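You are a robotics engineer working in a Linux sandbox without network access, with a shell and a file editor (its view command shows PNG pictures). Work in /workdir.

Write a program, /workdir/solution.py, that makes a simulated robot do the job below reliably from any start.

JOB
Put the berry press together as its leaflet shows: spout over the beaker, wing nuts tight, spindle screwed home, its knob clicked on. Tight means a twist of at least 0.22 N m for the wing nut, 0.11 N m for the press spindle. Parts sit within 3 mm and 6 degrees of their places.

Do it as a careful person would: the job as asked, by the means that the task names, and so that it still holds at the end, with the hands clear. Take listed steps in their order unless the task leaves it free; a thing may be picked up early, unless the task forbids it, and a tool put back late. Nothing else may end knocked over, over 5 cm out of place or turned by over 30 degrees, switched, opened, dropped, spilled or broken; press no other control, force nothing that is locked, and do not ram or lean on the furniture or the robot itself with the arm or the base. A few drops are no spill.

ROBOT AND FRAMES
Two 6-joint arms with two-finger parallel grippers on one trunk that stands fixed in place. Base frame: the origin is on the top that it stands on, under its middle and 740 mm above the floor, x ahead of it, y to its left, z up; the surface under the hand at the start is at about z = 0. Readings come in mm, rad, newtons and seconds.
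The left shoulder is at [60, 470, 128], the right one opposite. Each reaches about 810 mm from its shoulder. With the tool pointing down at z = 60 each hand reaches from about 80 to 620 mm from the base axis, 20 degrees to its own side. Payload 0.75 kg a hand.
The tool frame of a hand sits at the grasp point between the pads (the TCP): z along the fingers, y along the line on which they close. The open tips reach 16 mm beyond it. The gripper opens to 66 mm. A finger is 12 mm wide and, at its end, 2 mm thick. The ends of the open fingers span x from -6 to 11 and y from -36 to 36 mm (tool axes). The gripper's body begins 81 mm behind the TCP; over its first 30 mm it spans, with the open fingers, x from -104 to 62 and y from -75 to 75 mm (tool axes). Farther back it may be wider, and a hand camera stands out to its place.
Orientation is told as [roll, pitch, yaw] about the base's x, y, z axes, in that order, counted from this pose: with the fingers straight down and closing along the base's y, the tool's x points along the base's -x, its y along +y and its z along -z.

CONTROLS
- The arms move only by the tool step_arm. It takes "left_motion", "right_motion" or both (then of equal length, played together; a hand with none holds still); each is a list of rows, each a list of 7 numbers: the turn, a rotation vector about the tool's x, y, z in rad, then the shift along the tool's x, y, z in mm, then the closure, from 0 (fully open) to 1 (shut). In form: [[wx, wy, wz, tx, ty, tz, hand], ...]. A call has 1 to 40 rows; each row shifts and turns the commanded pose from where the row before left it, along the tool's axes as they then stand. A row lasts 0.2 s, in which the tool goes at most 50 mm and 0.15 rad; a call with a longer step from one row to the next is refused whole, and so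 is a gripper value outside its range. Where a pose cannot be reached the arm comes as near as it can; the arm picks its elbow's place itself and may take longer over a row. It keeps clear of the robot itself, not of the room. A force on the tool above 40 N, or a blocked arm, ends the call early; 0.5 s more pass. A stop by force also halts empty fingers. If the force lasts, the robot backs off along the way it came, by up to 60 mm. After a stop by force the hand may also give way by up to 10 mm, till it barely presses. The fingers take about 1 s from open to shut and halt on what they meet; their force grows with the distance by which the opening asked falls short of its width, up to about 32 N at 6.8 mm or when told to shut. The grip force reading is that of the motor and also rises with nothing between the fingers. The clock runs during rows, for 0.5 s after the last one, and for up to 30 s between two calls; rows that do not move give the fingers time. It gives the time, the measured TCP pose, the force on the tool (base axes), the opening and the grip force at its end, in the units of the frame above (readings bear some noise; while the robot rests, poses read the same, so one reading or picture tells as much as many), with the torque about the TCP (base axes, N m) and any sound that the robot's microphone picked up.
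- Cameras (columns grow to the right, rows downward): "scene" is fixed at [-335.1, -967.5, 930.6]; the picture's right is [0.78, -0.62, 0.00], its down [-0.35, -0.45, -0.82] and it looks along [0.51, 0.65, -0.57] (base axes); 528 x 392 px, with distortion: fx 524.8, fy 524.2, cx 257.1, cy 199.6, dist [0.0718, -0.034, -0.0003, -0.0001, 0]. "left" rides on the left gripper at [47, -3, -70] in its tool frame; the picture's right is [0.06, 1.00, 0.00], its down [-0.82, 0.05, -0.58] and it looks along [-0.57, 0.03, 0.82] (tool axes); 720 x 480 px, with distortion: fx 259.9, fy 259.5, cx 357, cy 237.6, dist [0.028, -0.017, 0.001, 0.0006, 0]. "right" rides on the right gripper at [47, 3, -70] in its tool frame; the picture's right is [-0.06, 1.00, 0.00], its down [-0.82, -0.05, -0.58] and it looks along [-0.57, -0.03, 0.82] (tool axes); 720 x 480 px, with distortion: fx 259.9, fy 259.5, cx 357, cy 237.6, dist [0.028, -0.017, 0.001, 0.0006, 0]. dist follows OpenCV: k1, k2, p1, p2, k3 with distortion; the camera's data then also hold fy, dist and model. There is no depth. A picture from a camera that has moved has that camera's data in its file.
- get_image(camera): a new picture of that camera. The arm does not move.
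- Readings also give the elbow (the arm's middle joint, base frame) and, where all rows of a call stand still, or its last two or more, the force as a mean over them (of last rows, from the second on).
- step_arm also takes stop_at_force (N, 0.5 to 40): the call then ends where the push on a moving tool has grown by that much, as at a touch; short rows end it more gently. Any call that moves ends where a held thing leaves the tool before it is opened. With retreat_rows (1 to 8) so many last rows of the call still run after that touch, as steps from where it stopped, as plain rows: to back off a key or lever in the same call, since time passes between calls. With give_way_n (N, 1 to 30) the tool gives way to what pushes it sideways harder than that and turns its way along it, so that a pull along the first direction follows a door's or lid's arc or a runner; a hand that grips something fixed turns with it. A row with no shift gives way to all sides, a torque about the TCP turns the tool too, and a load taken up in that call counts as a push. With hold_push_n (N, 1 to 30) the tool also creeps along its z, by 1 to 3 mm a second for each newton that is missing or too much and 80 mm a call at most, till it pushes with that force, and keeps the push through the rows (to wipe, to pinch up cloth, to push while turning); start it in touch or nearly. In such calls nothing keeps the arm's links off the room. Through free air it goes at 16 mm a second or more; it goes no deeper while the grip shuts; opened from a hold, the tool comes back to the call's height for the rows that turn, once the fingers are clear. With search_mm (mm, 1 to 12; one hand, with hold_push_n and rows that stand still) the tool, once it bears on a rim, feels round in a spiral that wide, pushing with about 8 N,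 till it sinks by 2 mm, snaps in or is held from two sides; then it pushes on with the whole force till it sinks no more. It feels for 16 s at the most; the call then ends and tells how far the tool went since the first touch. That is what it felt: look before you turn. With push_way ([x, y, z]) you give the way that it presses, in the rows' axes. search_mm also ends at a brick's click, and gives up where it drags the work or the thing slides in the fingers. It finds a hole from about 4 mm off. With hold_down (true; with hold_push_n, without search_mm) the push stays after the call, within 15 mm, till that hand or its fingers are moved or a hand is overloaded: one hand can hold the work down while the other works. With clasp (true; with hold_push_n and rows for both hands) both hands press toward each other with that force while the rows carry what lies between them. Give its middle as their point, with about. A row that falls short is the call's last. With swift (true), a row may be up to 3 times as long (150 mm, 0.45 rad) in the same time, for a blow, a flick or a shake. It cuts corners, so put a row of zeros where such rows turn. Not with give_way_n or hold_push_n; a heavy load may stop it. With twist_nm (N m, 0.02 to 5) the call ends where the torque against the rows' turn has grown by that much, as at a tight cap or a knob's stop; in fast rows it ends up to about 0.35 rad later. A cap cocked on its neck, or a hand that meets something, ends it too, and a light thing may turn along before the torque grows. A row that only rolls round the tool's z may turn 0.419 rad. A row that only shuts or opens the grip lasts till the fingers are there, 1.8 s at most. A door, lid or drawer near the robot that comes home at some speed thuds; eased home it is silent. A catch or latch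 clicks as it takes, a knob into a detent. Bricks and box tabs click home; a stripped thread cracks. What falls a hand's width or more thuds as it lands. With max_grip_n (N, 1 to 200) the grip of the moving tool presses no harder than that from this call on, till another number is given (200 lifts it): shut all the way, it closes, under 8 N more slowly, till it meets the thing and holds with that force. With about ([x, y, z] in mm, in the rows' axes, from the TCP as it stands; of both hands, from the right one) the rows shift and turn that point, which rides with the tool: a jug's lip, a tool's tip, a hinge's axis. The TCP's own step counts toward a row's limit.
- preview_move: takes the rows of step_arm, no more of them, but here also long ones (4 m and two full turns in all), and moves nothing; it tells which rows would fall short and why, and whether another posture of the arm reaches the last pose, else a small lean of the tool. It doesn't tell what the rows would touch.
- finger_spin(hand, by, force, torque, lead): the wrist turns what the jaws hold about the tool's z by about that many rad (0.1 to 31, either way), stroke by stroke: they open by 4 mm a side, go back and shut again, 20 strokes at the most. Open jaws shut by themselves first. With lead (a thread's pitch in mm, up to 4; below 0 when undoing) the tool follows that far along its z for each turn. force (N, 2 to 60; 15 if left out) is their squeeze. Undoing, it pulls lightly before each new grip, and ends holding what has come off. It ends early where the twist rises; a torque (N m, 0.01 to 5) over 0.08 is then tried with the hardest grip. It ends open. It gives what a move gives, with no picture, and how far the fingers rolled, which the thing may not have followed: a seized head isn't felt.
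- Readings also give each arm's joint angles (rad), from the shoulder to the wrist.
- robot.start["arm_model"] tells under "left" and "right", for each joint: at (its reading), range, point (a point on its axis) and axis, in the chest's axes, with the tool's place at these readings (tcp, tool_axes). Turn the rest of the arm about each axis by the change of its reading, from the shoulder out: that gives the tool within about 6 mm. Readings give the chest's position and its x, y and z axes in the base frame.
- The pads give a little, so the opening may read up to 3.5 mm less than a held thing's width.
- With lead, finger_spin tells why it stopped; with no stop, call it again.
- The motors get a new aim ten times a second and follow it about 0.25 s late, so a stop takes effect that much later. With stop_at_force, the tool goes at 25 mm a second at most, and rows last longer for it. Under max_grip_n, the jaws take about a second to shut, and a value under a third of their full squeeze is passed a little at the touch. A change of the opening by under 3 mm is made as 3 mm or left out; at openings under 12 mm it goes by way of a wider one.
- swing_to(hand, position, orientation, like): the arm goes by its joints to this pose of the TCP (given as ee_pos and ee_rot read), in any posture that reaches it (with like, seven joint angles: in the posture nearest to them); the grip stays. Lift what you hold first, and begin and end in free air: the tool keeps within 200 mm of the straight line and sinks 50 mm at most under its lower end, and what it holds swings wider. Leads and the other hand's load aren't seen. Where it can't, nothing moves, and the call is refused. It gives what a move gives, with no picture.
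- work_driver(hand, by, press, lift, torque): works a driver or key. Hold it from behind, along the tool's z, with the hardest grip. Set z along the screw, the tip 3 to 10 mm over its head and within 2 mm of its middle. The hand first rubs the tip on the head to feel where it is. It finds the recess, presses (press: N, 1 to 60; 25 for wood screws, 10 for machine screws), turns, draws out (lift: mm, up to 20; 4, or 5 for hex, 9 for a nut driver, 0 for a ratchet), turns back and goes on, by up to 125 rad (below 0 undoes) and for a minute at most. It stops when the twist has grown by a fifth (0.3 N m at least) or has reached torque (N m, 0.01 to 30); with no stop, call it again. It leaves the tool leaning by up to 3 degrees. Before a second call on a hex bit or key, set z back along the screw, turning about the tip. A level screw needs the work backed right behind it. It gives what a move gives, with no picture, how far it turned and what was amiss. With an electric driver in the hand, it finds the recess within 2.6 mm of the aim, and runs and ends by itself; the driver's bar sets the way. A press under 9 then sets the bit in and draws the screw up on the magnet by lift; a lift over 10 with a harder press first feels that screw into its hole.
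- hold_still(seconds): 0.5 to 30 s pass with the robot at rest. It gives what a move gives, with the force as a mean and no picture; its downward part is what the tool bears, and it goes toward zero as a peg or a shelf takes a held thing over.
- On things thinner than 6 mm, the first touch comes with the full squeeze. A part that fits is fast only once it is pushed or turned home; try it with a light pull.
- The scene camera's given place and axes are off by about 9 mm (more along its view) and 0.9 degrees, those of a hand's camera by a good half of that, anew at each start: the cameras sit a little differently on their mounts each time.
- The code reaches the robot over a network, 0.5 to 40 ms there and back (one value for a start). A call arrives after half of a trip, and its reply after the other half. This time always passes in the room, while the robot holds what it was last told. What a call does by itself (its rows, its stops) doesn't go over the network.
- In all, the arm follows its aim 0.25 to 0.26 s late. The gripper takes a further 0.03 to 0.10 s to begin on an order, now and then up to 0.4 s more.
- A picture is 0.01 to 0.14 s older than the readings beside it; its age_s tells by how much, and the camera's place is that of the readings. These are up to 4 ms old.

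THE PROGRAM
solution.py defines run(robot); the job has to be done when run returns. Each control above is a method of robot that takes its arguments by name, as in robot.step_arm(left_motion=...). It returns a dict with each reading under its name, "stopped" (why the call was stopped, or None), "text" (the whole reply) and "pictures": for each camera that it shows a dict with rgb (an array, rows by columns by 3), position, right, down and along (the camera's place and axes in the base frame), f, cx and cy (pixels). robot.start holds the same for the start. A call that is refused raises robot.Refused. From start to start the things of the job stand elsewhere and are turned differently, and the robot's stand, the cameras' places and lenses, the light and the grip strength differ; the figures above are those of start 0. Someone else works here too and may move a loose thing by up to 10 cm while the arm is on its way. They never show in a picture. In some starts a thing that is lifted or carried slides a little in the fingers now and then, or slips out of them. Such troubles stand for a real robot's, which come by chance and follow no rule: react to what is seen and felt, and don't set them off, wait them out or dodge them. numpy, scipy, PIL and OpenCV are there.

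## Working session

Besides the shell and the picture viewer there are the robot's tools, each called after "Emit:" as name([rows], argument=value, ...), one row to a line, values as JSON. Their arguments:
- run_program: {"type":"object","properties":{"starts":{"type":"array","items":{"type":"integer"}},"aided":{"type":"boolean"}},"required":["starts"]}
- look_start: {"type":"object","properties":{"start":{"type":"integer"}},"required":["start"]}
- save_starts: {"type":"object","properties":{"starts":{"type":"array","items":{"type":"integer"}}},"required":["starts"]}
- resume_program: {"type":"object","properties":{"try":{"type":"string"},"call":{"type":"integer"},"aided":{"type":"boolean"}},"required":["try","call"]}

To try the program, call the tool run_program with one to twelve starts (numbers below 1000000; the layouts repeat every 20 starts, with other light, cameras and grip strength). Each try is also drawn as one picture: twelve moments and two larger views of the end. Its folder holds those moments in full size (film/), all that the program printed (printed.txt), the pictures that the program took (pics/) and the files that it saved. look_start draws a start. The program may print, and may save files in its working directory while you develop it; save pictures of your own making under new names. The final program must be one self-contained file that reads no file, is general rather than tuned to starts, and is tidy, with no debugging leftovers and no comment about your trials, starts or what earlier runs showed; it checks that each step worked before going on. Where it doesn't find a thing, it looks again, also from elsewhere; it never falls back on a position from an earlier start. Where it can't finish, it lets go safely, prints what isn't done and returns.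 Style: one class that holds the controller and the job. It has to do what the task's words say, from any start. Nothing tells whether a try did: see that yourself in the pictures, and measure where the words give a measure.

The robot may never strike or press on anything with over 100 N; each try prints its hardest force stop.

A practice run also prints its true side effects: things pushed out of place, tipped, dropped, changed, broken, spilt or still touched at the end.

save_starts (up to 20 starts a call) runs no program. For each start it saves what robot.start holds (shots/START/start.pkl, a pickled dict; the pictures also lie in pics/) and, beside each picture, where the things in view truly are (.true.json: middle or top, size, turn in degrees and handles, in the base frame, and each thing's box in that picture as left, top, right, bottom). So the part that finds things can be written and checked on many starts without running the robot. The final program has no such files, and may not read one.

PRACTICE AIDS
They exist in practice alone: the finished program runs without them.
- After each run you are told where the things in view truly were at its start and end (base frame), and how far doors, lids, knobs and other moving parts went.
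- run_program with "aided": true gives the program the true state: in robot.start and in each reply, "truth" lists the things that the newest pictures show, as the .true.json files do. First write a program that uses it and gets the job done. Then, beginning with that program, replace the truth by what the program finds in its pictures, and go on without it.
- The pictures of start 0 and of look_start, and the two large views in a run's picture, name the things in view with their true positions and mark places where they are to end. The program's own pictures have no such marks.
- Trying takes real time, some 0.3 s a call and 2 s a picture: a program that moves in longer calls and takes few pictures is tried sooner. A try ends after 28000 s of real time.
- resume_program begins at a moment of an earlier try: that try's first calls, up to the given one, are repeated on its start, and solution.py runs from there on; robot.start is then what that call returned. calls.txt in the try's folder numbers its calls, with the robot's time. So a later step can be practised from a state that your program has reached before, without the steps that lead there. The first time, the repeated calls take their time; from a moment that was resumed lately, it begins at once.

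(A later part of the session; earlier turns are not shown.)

View /workdir/v/a.png

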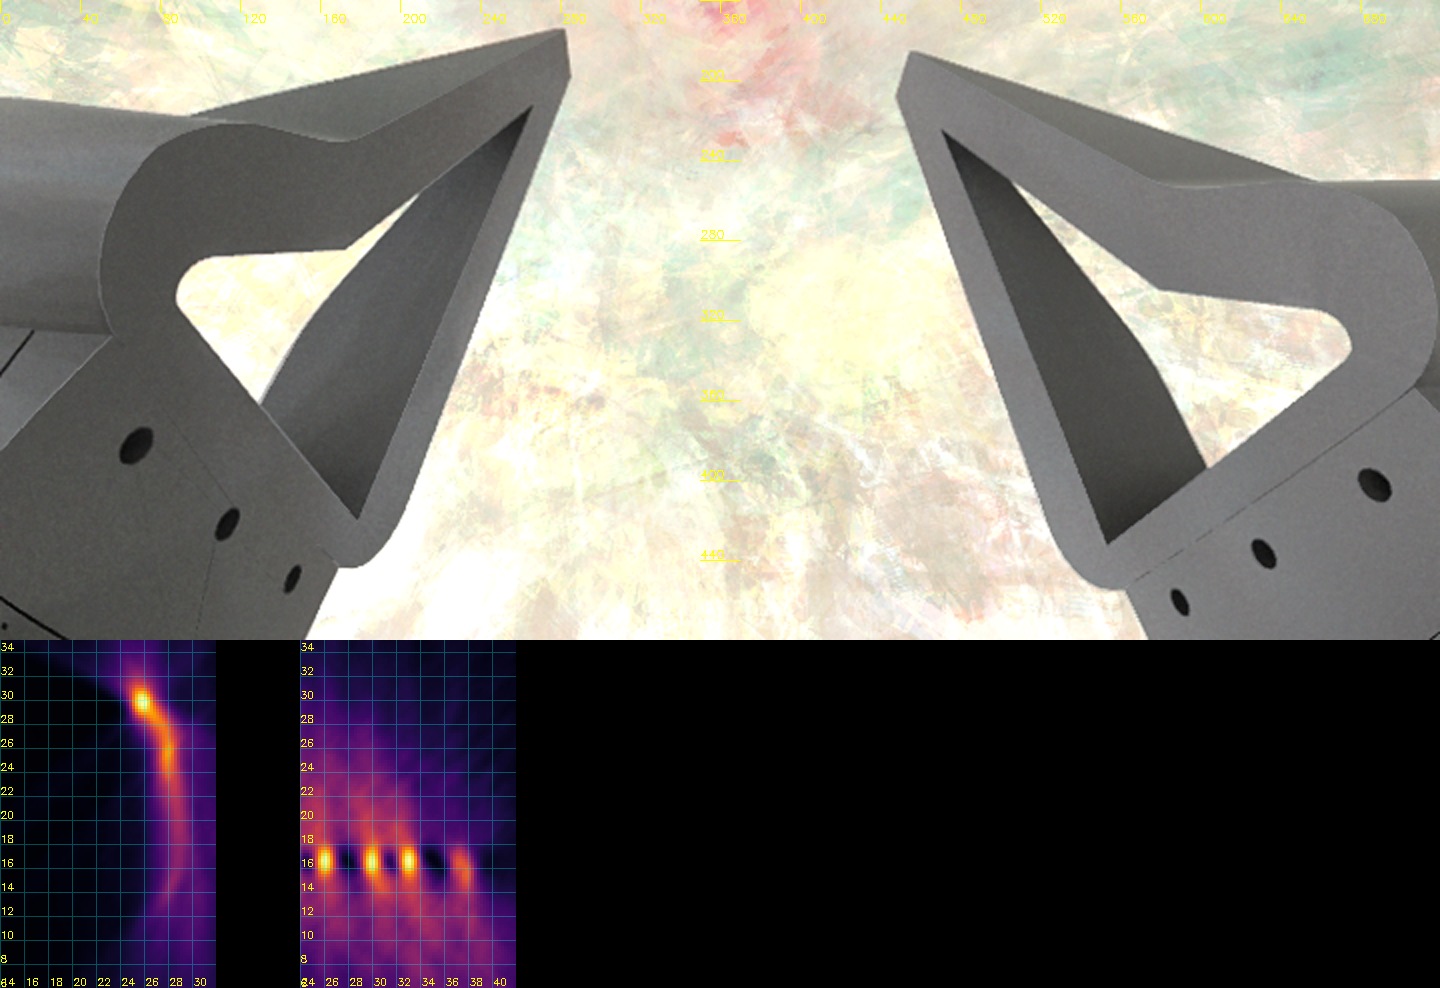

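```bash
cd /workdir; ls; wc -l src/*.py
```

```text
base0.py
boot.pkl
boot.py
cams4.pkl
cams46.pkl
ed0.py
fitgeo.py
fric.py
fric2.py
geo.pkl
kin0.py
lib.py
meas.py
mklib.sh
mont.py
pics
runs
sfm.pkl
sfm.py
shapes_fit.py
sheet.py
shots
solution.py
src
start0
t1.py
t2.py
t3.py
t4.py
t5.py
t6.py
t7.py
t8.py
t9.py
truth.py
v
   82 src/a_geom.py
  161 src/b_solids.py
    0 src/c_shapes.py
   50 src/d_arm.py
   84 src/e_vision.py
  377 total
```

```bash
cd /workdir; cat src/a_geom.py src/b_solids.py src/d_arm.py src/e_vision.py; cat mklib.sh
```

```text
"""Puts the berry press together as its leaflet shows.

The hand cameras survey the table and calibrate the arms. Each part is found by fitting its
known shape to the edges in the pictures, is picked up, measured in the hand, set in its place
and checked. Lengths are in mm, angles in rad, poses are 4 x 4 matrices in the base frame.
"""
from itertools import combinations, product
from types import SimpleNamespace as Record

import cv2
import numpy as np
from scipy import ndimage
from scipy.optimize import least_squares
from scipy.spatial import ConvexHull
from scipy.spatial.transform import Rotation

DEG = np.pi / 180
X, Y, Z = np.eye(3)
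HANDS = ("left", "right")


# ---------------------------------------------------------------- poses

def pose(at=(0, 0, 0), rot=None):
    T = np.eye(4)
    T[:3, 3] = at
    if rot is not None:
        T[:3, :3] = rot
    return T


def turn(vector):
    return cv2.Rodrigues(np.asarray(vector, float))[0]


def turn_vector(rot):
    return Rotation.from_matrix(rot[:3, :3]).as_rotvec()


def inv(T):
    return pose(-T[:3, :3].T @ T[:3, 3], T[:3, :3].T)


def apply(T, points):
    return np.asarray(points, float) @ T[:3, :3].T + T[:3, 3]


def unit(v):
    return v / (np.linalg.norm(v, axis=-1, keepdims=True) + 1e-12)


def shifted(T, by):
    return pose(T[:3, 3] + by, T[:3, :3])


def turned(T, vector, about):
    rot = turn(vector)
    return pose(about + rot @ (T[:3, 3] - about), rot @ T[:3, :3])


def gap(A, B):
    """Distance and angle between two poses."""
    cos = (np.trace(A[:3, :3].T @ B[:3, :3]) - 1) / 2
    return np.linalg.norm(A[:3, 3] - B[:3, 3]), np.arccos(np.clip(cos, -1, 1))


def angle(a, b):
    return np.arccos(np.clip(unit(a) @ unit(b), -1, 1))


def upright(a, b):
    """The smallest turn that takes direction a to direction b."""
    return unit(np.cross(a, b) + 1e-9 * X) * angle(a, b)


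def between(A, B, s):
    return pose(A[:3, 3] + s * (B[:3, 3] - A[:3, 3]), A[:3, :3] @ turn(s * turn_vector(inv(A) @ B)))


def wrap(a, period=2 * np.pi):
    return (a + period / 2) % period - period / 2


# ---------------------------------------------------------------- solids
# A solid has a signed distance function and edge samples. A sample is a row of: point, tangent,
# the normals of the two faces that meet there, its length, and whether it is a crease. Creases
# show wherever one of their faces does; other samples only where they form the outline.

def edge_samples(a, b, n1, n2, crease, step):
    a, b = np.asarray(a, float), np.asarray(b, float)
    length = np.linalg.norm(b - a)
    count = int(length / step + 0.77) or 1
    along = (np.arange(count)[:, None] + 0.5) / count
    return np.c_[a + along * (b - a), np.tile(np.r_[unit(b - a), n1, n2, length / count, crease], (count, 1))]


def polygon_distance(corners, u, v):
    nearest, inside = np.full(u.shape, np.inf), np.zeros(u.shape, bool)
    for (ax, ay), (bx, by) in zip(corners, np.roll(corners, -1, 0)):
        if not ax == bx == 0:
            s = np.clip(((u - ax) * (bx - ax) + (v - ay) * (by - ay)) / ((bx - ax) ** 2 + (by - ay) ** 2), 0, 1)
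            nearest = np.minimum(nearest, np.hypot(u - ax - s * (bx - ax), v - ay - s * (by - ay)))
        if ay != by:
            inside ^= ((ay > v) != (by > v)) & (u < ax + (v - ay) * (bx - ax) / (by - ay))
    return np.where(inside, -nearest, nearest)


def outward(corners):
    sides = unit(np.roll(corners, -1, 0) - corners)
    return np.c_[sides[:, 1], -sides[:, 0]]


def placed(samples, distance, T):
    moved = samples.copy()
    moved[:, :3] = apply(T, samples[:, :3])
    moved[:, 3:12] = (samples[:, 3:12].reshape(-1, 3) @ T[:3, :3].T).reshape(-1, 9)
    return Record(samples=moved, distance=distance and (lambda p: distance(apply(inv(T), p))))


def ring_samples(r, z, n1, n2, crease, step):
    count = max(16, int(2 * np.pi * r / step + 0.27))
    a = (np.arange(count) + 0.5) * 2 * np.pi / count
    out = np.c_[np.cos(a), np.sin(a), 0 * a]
    return np.c_[r * out + z * Z, np.cross(Z, out), n1[0] * out + n1[1] * Z, n2[0] * out + n2[1] * Z,
                 np.full(count, 2 * np.pi * r / count), np.full(count, crease)]


def lathe(profile, T=pose(), step=2.5):
    """A body of revolution; the (radius, height) profile runs anticlockwise."""
    profile = np.array(profile, float)
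    normals, samples = outward(profile), []
    for i, (r, z) in enumerate(profile):
        (r2, z2), (nr, nz) = profile[(i + 1) % len(profile)], normals[i]
        if r > 0:
            samples.append(ring_samples(r, z, normals[i - 1], normals[i], normals[i - 1] @ normals[i] < 0.85, step))
        if nr > 0.3:
            count = 24 if r < 15 else 48
            half = np.pi / count
            sides = [[nr * np.cos(half), s * nr * np.sin(half), nz] for s in (-1, 1)]
            limb = edge_samples([r, 0, z], [r2, 0, z2], *sides, False, step)
            samples += [placed(limb, None, pose(rot=turn(2 * half * k * Z))).samples for k in range(count)]
    return placed(np.vstack(samples),
                  lambda p: polygon_distance(profile, np.hypot(p[:, 0], p[:, 1]), p[:, 2]), T)


def prism(outline, low, high, T=pose(), step=2.5):
    """An anticlockwise outline drawn out along z."""
    outline = np.array(outline, float)
    normals, samples = np.c_[outward(outline), np.zeros(len(outline))], []
    for i, (a, b) in enumerate(zip(outline, np.roll(outline, -1, 0))):
        samples += [edge_samples([*a, low], [*b, low], normals[i], -Z, True, step),
                    edge_samples([*a, high], [*b, high], normals[i], Z, True, step),
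                    edge_samples([*a, low], [*a, high], normals[i - 1], normals[i],
                                 normals[i - 1] @ normals[i] < 0.75, step)]

    def distance(p):
        d = np.c_[polygon_distance(outline, p[:, 0], p[:, 1]), np.maximum(low - p[:, 2], p[:, 2] - high)]
        return np.linalg.norm(np.maximum(d, 0), axis=1) + np.minimum(d.max(1), 0)

    return placed(np.vstack(samples), distance, T)


def hull(corners):
    """A convex body that hides things and can be hit, but whose edges are not looked for."""
    planes = ConvexHull(corners).equations
    return Record(samples=np.zeros((0, 14)), corners=np.array(corners, float),
                  distance=lambda p: (p @ planes[:, :3].T + planes[:, 3]).max(1))


def ring(r, z, T=pose(), face=(0, 1), step=2.5):
    """A circle drawn on a surface."""
    return placed(ring_samples(r, z, face, face, True, step), None, T)


def stroke(a, b, face=Z, T=pose(), step=2.5):
    """A line drawn on a surface."""
    return placed(edge_samples(a, b, face, face, True, step), None, T)


def box(x0, x1, y0, y1, z0, z1):
    return hull(list(product((x0, x1), (y0, y1), (z0, z1))))


def rounded(x0, x1, y0, y1, r):
    centres = [(x1 - r, y1 - r), (x0 + r, y1 - r), (x0 + r, y0 + r), (x1 - r, y0 + r)]
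    return [(x + r * np.cos(a), y + r * np.sin(a))
            for k, (x, y) in enumerate(centres) for a in (k + np.linspace(0, 1, 6)) * np.pi / 2]


def shape(*solids, cut=None, cell=1.0):
    """Joins solids into one shape, with a distance grid and a cloud of surface points."""
    def distance(p):
        d = np.min([s.distance(p) for s in solids if s.distance], 0)
        return np.maximum(d, -cut.distance(p)) if cut else d

    samples = np.vstack([s.samples for s in solids])
    samples = samples[abs(distance(samples[:, :3])) < 0.45]
    extent = np.vstack([samples[:, :3]] + [s.corners for s in solids if hasattr(s, "corners")])
    low, high = extent.min(0), extent.max(0)
    origin = low - 6 * cell
    size = np.ceil((high - low) / cell).astype(int) + 13
    nodes = origin + cell * np.indices(size).reshape(3, -1).T
    grid = np.concatenate([distance(part) for part in np.array_split(nodes, len(nodes) // 20000 + 1)])
    near = abs(grid) < 0.6 * cell
    grid = grid.reshape(size).astype(np.float32)
    normals = unit(np.stack([g.ravel()[near] for g in np.gradient(grid)], 1))
    skin = nodes[near] - grid.ravel()[near, None] * normals
    spacing = np.clip(np.linalg.norm(high - low) / 20, 2.5, 8)
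    keep = np.unique(np.floor(skin / spacing).astype(int), axis=0, return_index=True)[1]
    return Record(samples=samples, grid=grid, origin=origin, cell=cell, skin=skin[keep], normals=normals[keep],
                  low=low, high=high, middle=(low + high) / 2,
                  radius=np.linalg.norm(extent - (low + high) / 2, axis=1).max())


def distance_to(body, points):
    """Signed distance of points, given in the shape's own frame."""
    at = (points - body.origin) / body.cell
    inside = np.clip(at, 0, np.array(body.grid.shape) - 1)
    d = ndimage.map_coordinates(body.grid, inside.T, order=1)
    beyond = body.cell * np.linalg.norm(at - inside, axis=1)
    return np.where(beyond > 0, np.hypot(beyond + 5 * body.cell, np.sqrt(np.maximum(d * d - 25 * body.cell ** 2, 0))), d)


def hidden(points, eye, things):
    """Which points have one of the (shape, pose) things between them and the eye."""
    blocked = np.zeros(len(points), bool)
    reach, way = np.linalg.norm(eye - points, axis=1), unit(eye - points)
    for body, T in things:
        to_middle = apply(T, body.middle) - points
        along = (to_middle * way).sum(1)
        half = np.sqrt(np.maximum(body.radius ** 2 - (to_middle ** 2).sum(1) + along ** 2, 0))
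        s, end = np.maximum(along - half, 1.2), np.minimum(along + half, reach)
        start, heading = apply(inv(T), points), way @ T[:3, :3]
        active = np.flatnonzero((s < end) & ~blocked)
        for _ in range(60):
            if not len(active):
                break
            d = distance_to(body, start[active] + s[active, None] * heading[active])
            blocked[active[d < -0.35]] = True
            s[active] += np.maximum(d, 1.0) + 0.35
            active = active[(d >= -0.35) & (s[active] < end[active])]
    return blocked


# ---------------------------------------------------------------- arm kinematics
# Joint angles turn right-handed about z, y, y, x, y, x; at zero the upper arm stands upright and
# the forearm and the tool point ahead.

UPPER_ARM, FOREARM, HAND_LENGTH = np.array([59.55, 0, 300]), 300.0, 199.9
TOOL_AXES = np.array([[0, 0, 1.0], [0, 1, 0], [-1, 0, 0]])
DOWN = np.diag([-1.0, 1, -1])
JOINT_LOW = np.array([-3.0, -1.76, -1.47, -2.98, 0.25, -2.98])
JOINT_HIGH = np.array([3.0, 1.16, 1.45, 2.98, 2.13, 2.98])


def chain(shoulder, q):
    """The tool's pose, and the direction of and a point on each joint's axis."""
    r1 = turn(q[0] * Z)
    r2 = r1 @ turn(q[1] * Y)
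    r3 = r2 @ turn(q[2] * Y)
    r4 = r3 @ turn(q[3] * X)
    r6 = r4 @ turn(q[4] * Y) @ turn(q[5] * X)
    elbow = shoulder + r2 @ UPPER_ARM
    wrist = elbow + FOREARM * r3[:, 0]
    return (pose(wrist + HAND_LENGTH * r6[:, 0], r6 @ TOOL_AXES),
            np.array([Z, r1[:, 1], r1[:, 1], r3[:, 0], r4[:, 1], r6[:, 0]]),
            np.array([shoulder, shoulder, elbow, wrist, wrist, wrist]))


def joints_for(shoulder, T):
    """Joint angles for a tool pose, and the reach to spare (below 0: too far)."""
    wrist = T[:3, 3] - HAND_LENGTH * T[:3, 2] - shoulder
    upper, bend = np.linalg.norm(UPPER_ARM), np.arctan2(UPPER_ARM[0], UPPER_ARM[2])
    spare = upper + FOREARM - np.linalg.norm(wrist)
    d = np.clip(upper + FOREARM - spare, 50, upper + FOREARM - 1e-3)
    q1 = np.arctan2(wrist[1], wrist[0])
    q2 = (np.arctan2(np.hypot(*wrist[:2]), wrist[2]) - bend
          - np.arccos((upper ** 2 + d ** 2 - FOREARM ** 2) / (2 * upper * d)))
    q3 = np.pi / 2 + bend - np.arccos((upper ** 2 + FOREARM ** 2 - d ** 2) / (2 * upper * FOREARM))
    m = (turn(q1 * Z) @ turn((q2 + q3) * Y)).T @ T[:3, :3] @ TOOL_AXES.T
    return np.array([q1, q2, q3, np.arctan2(m[1, 0], -m[2, 0]), np.arccos(np.clip(m[0, 0], -1, 1)),
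                     np.arctan2(m[0, 1], m[0, 2])]), spare


def twists(axes, points):
    """Columns of (turn, shift at the origin) for turns about the given axes."""
    return np.vstack([axes.T, np.cross(points, axes).T])


def free_twists(axes, point):
    """Columns for three turns about a point and three shifts, all along the given axes."""
    return np.c_[twists(axes, np.tile(point, (3, 1))), np.vstack([np.zeros((3, 3)), axes.T])]


# ---------------------------------------------------------------- pictures

def project(view, points, camera=None):
    """Pixels and depths of base-frame points, and which of them lie in the picture."""
    p = apply(inv(view.camera if camera is None else camera), points)
    seen = (p[:, 2] > 5) & (abs(p[:, 0]) < 1.7 * p[:, 2]) & (abs(p[:, 1]) < 1.2 * p[:, 2])
    depth = np.where(seen, p[:, 2], 1e6)
    x, y = p[:, 0] / depth, p[:, 1] / depth
    k1, k2, p1, p2, k3 = view.dist
    r2 = x * x + y * y
    radial = 1 + r2 * (k1 + r2 * (k2 + r2 * k3))
    pixels = np.c_[x * radial + 2 * p1 * x * y + p2 * (r2 + 2 * x * x),
                   y * radial + p1 * (r2 + 2 * y * y) + 2 * p2 * x * y] * np.diag(view.K)[:2] + view.K[:2, 2]
    return pixels, depth, seen & (pixels > 2).all(1) & (pixels < np.array(view.rgb.shape[1::-1]) - 3).all(1)


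def rays(view, pixels):
    """Unit rays in the camera's frame."""
    flat = cv2.undistortPoints(np.asarray(pixels, float).reshape(-1, 1, 2), view.K, view.dist).reshape(-1, 2)
    return unit(np.c_[flat, np.ones(len(flat))])


def contrast_image(rgb):
    """Brightness and two colour differences; colour counts for more, since shadows have none."""
    r, g, b = np.moveaxis(rgb.astype(np.float32), 2, 0)
    return cv2.GaussianBlur(np.dstack([(r + g + b) / 3, 1.3 * (r - g), (r + g) / 2 - b]), (0, 0), 0.6)


def outline(view, body, T, others=(), spacing=3.0):
    """The edge samples of a shape that a view should show."""
    s, eye = body.samples, view.camera[:3, 3]
    to_eye = unit(apply(inv(T), eye) - s[:, :3])
    f1, f2 = (s[:, 6:9] * to_eye).sum(1), (s[:, 9:12] * to_eye).sum(1)
    rim = f1 * f2 < 0
    index = np.flatnonzero(rim | ((s[:, 13] > 0) & (np.minimum(f1, f2) > 0.05)))
    points = apply(T, s[index, :3])
    pixels, depth, seen = project(view, points)
    along = project(view, points + 0.05 * s[index, 3:6] @ T[:3, :3].T)[0] - pixels
    length = 20 * np.linalg.norm(along, axis=1) * s[index, 12]
    stride = np.maximum(1, spacing // np.maximum(length, 0.5)).astype(int)
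    seen &= index % stride == 0
    seen[seen] = ~hidden(points[seen], eye, [(body, T), *others])
    return Record(index=index[seen], local=s[index[seen], :3], pixels=pixels[seen], rim=rim[index[seen]],
                  normals=unit(along[seen]) @ [[0, 1], [-1, 0]],
                  weight=np.minimum(length * stride / 4, 1.5)[seen])


def find_edges(view, edges, reach, keep=4):
    """Adds the strongest colour steps across each sample: their offsets (px) and strengths (0 to 1)."""
    n = len(edges.pixels)
    edges.offsets, edges.strength = np.zeros((n, keep)), np.zeros((n, keep))
    if not n:
        return edges
    s = np.arange(-reach - 1, reach + 1.01, 0.5)
    across = edges.pixels[:, None] + s[:, None] * edges.normals[:, None]
    side = (edges.normals @ [[0, 1], [-1, 0]])[:, None]
    colours = sum(cv2.remap(view.contrast, (across + k * side).astype(np.float32), None, cv2.INTER_CUBIC,
                            borderMode=cv2.BORDER_REPLICATE) for k in (-1.5, 0, 1.5)) / 3
    step = np.linalg.norm(colours[:, 2:] - colours[:, :-2], axis=2)
    before, here, after = step[:, :-2], step[:, 1:-1], step[:, 2:]
    strength = np.where((here >= before) & (here > after), np.maximum(here - 2, 0) / (here + 4), 0)
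    offsets = s[2:-2] + 0.25 * (before - after) / np.minimum(before - 2 * here + after, -1e-6)
    best = np.argsort(-strength * np.exp(-0.5 * (s[2:-2] / reach) ** 2), axis=1)[:, :keep]
    edges.offsets, edges.strength = np.take_along_axis(offsets, best, 1), np.take_along_axis(strength, best, 1)
    return edges


def edge_equations(view, edges, T, sigma):
    """Normal equations for a twist of the shape against the camera, and how well its edges agree."""
    points = apply(T, edges.local)
    pixels, depth, _ = project(view, points)
    errors = edges.offsets - ((pixels - edges.pixels) * edges.normals).sum(1)[:, None]
    likely = edges.strength ** 2 * np.exp(-0.5 * (errors / sigma) ** 2)
    total = likely.sum(1)
    error = (likely * errors).sum(1) / (total + 1e-9)
    weight = edges.weight * total / (total + 0.12) / (0.7 + 0.25 * sigma ** 2)
    p = apply(inv(view.camera), points)
    slope = np.c_[edges.normals, -(edges.normals * p[:, :2]).sum(1) / depth] * (view.K[0, 0] / depth)[:, None]
    slope = slope @ view.camera[:3, :3].T
    J = np.c_[np.cross(points, slope), slope]
    agreement = (edges.strength * np.exp(-0.5 * (errors / 0.9) ** 2)).max(1, initial=0)
    return J.T @ (weight[:, None] * J), J.T @ (weight * error), agreement

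cat src/a_geom.py src/b_solids.py src/c_shapes.py src/d_arm.py src/e_vision.py 2>/dev/null > lib.py
```

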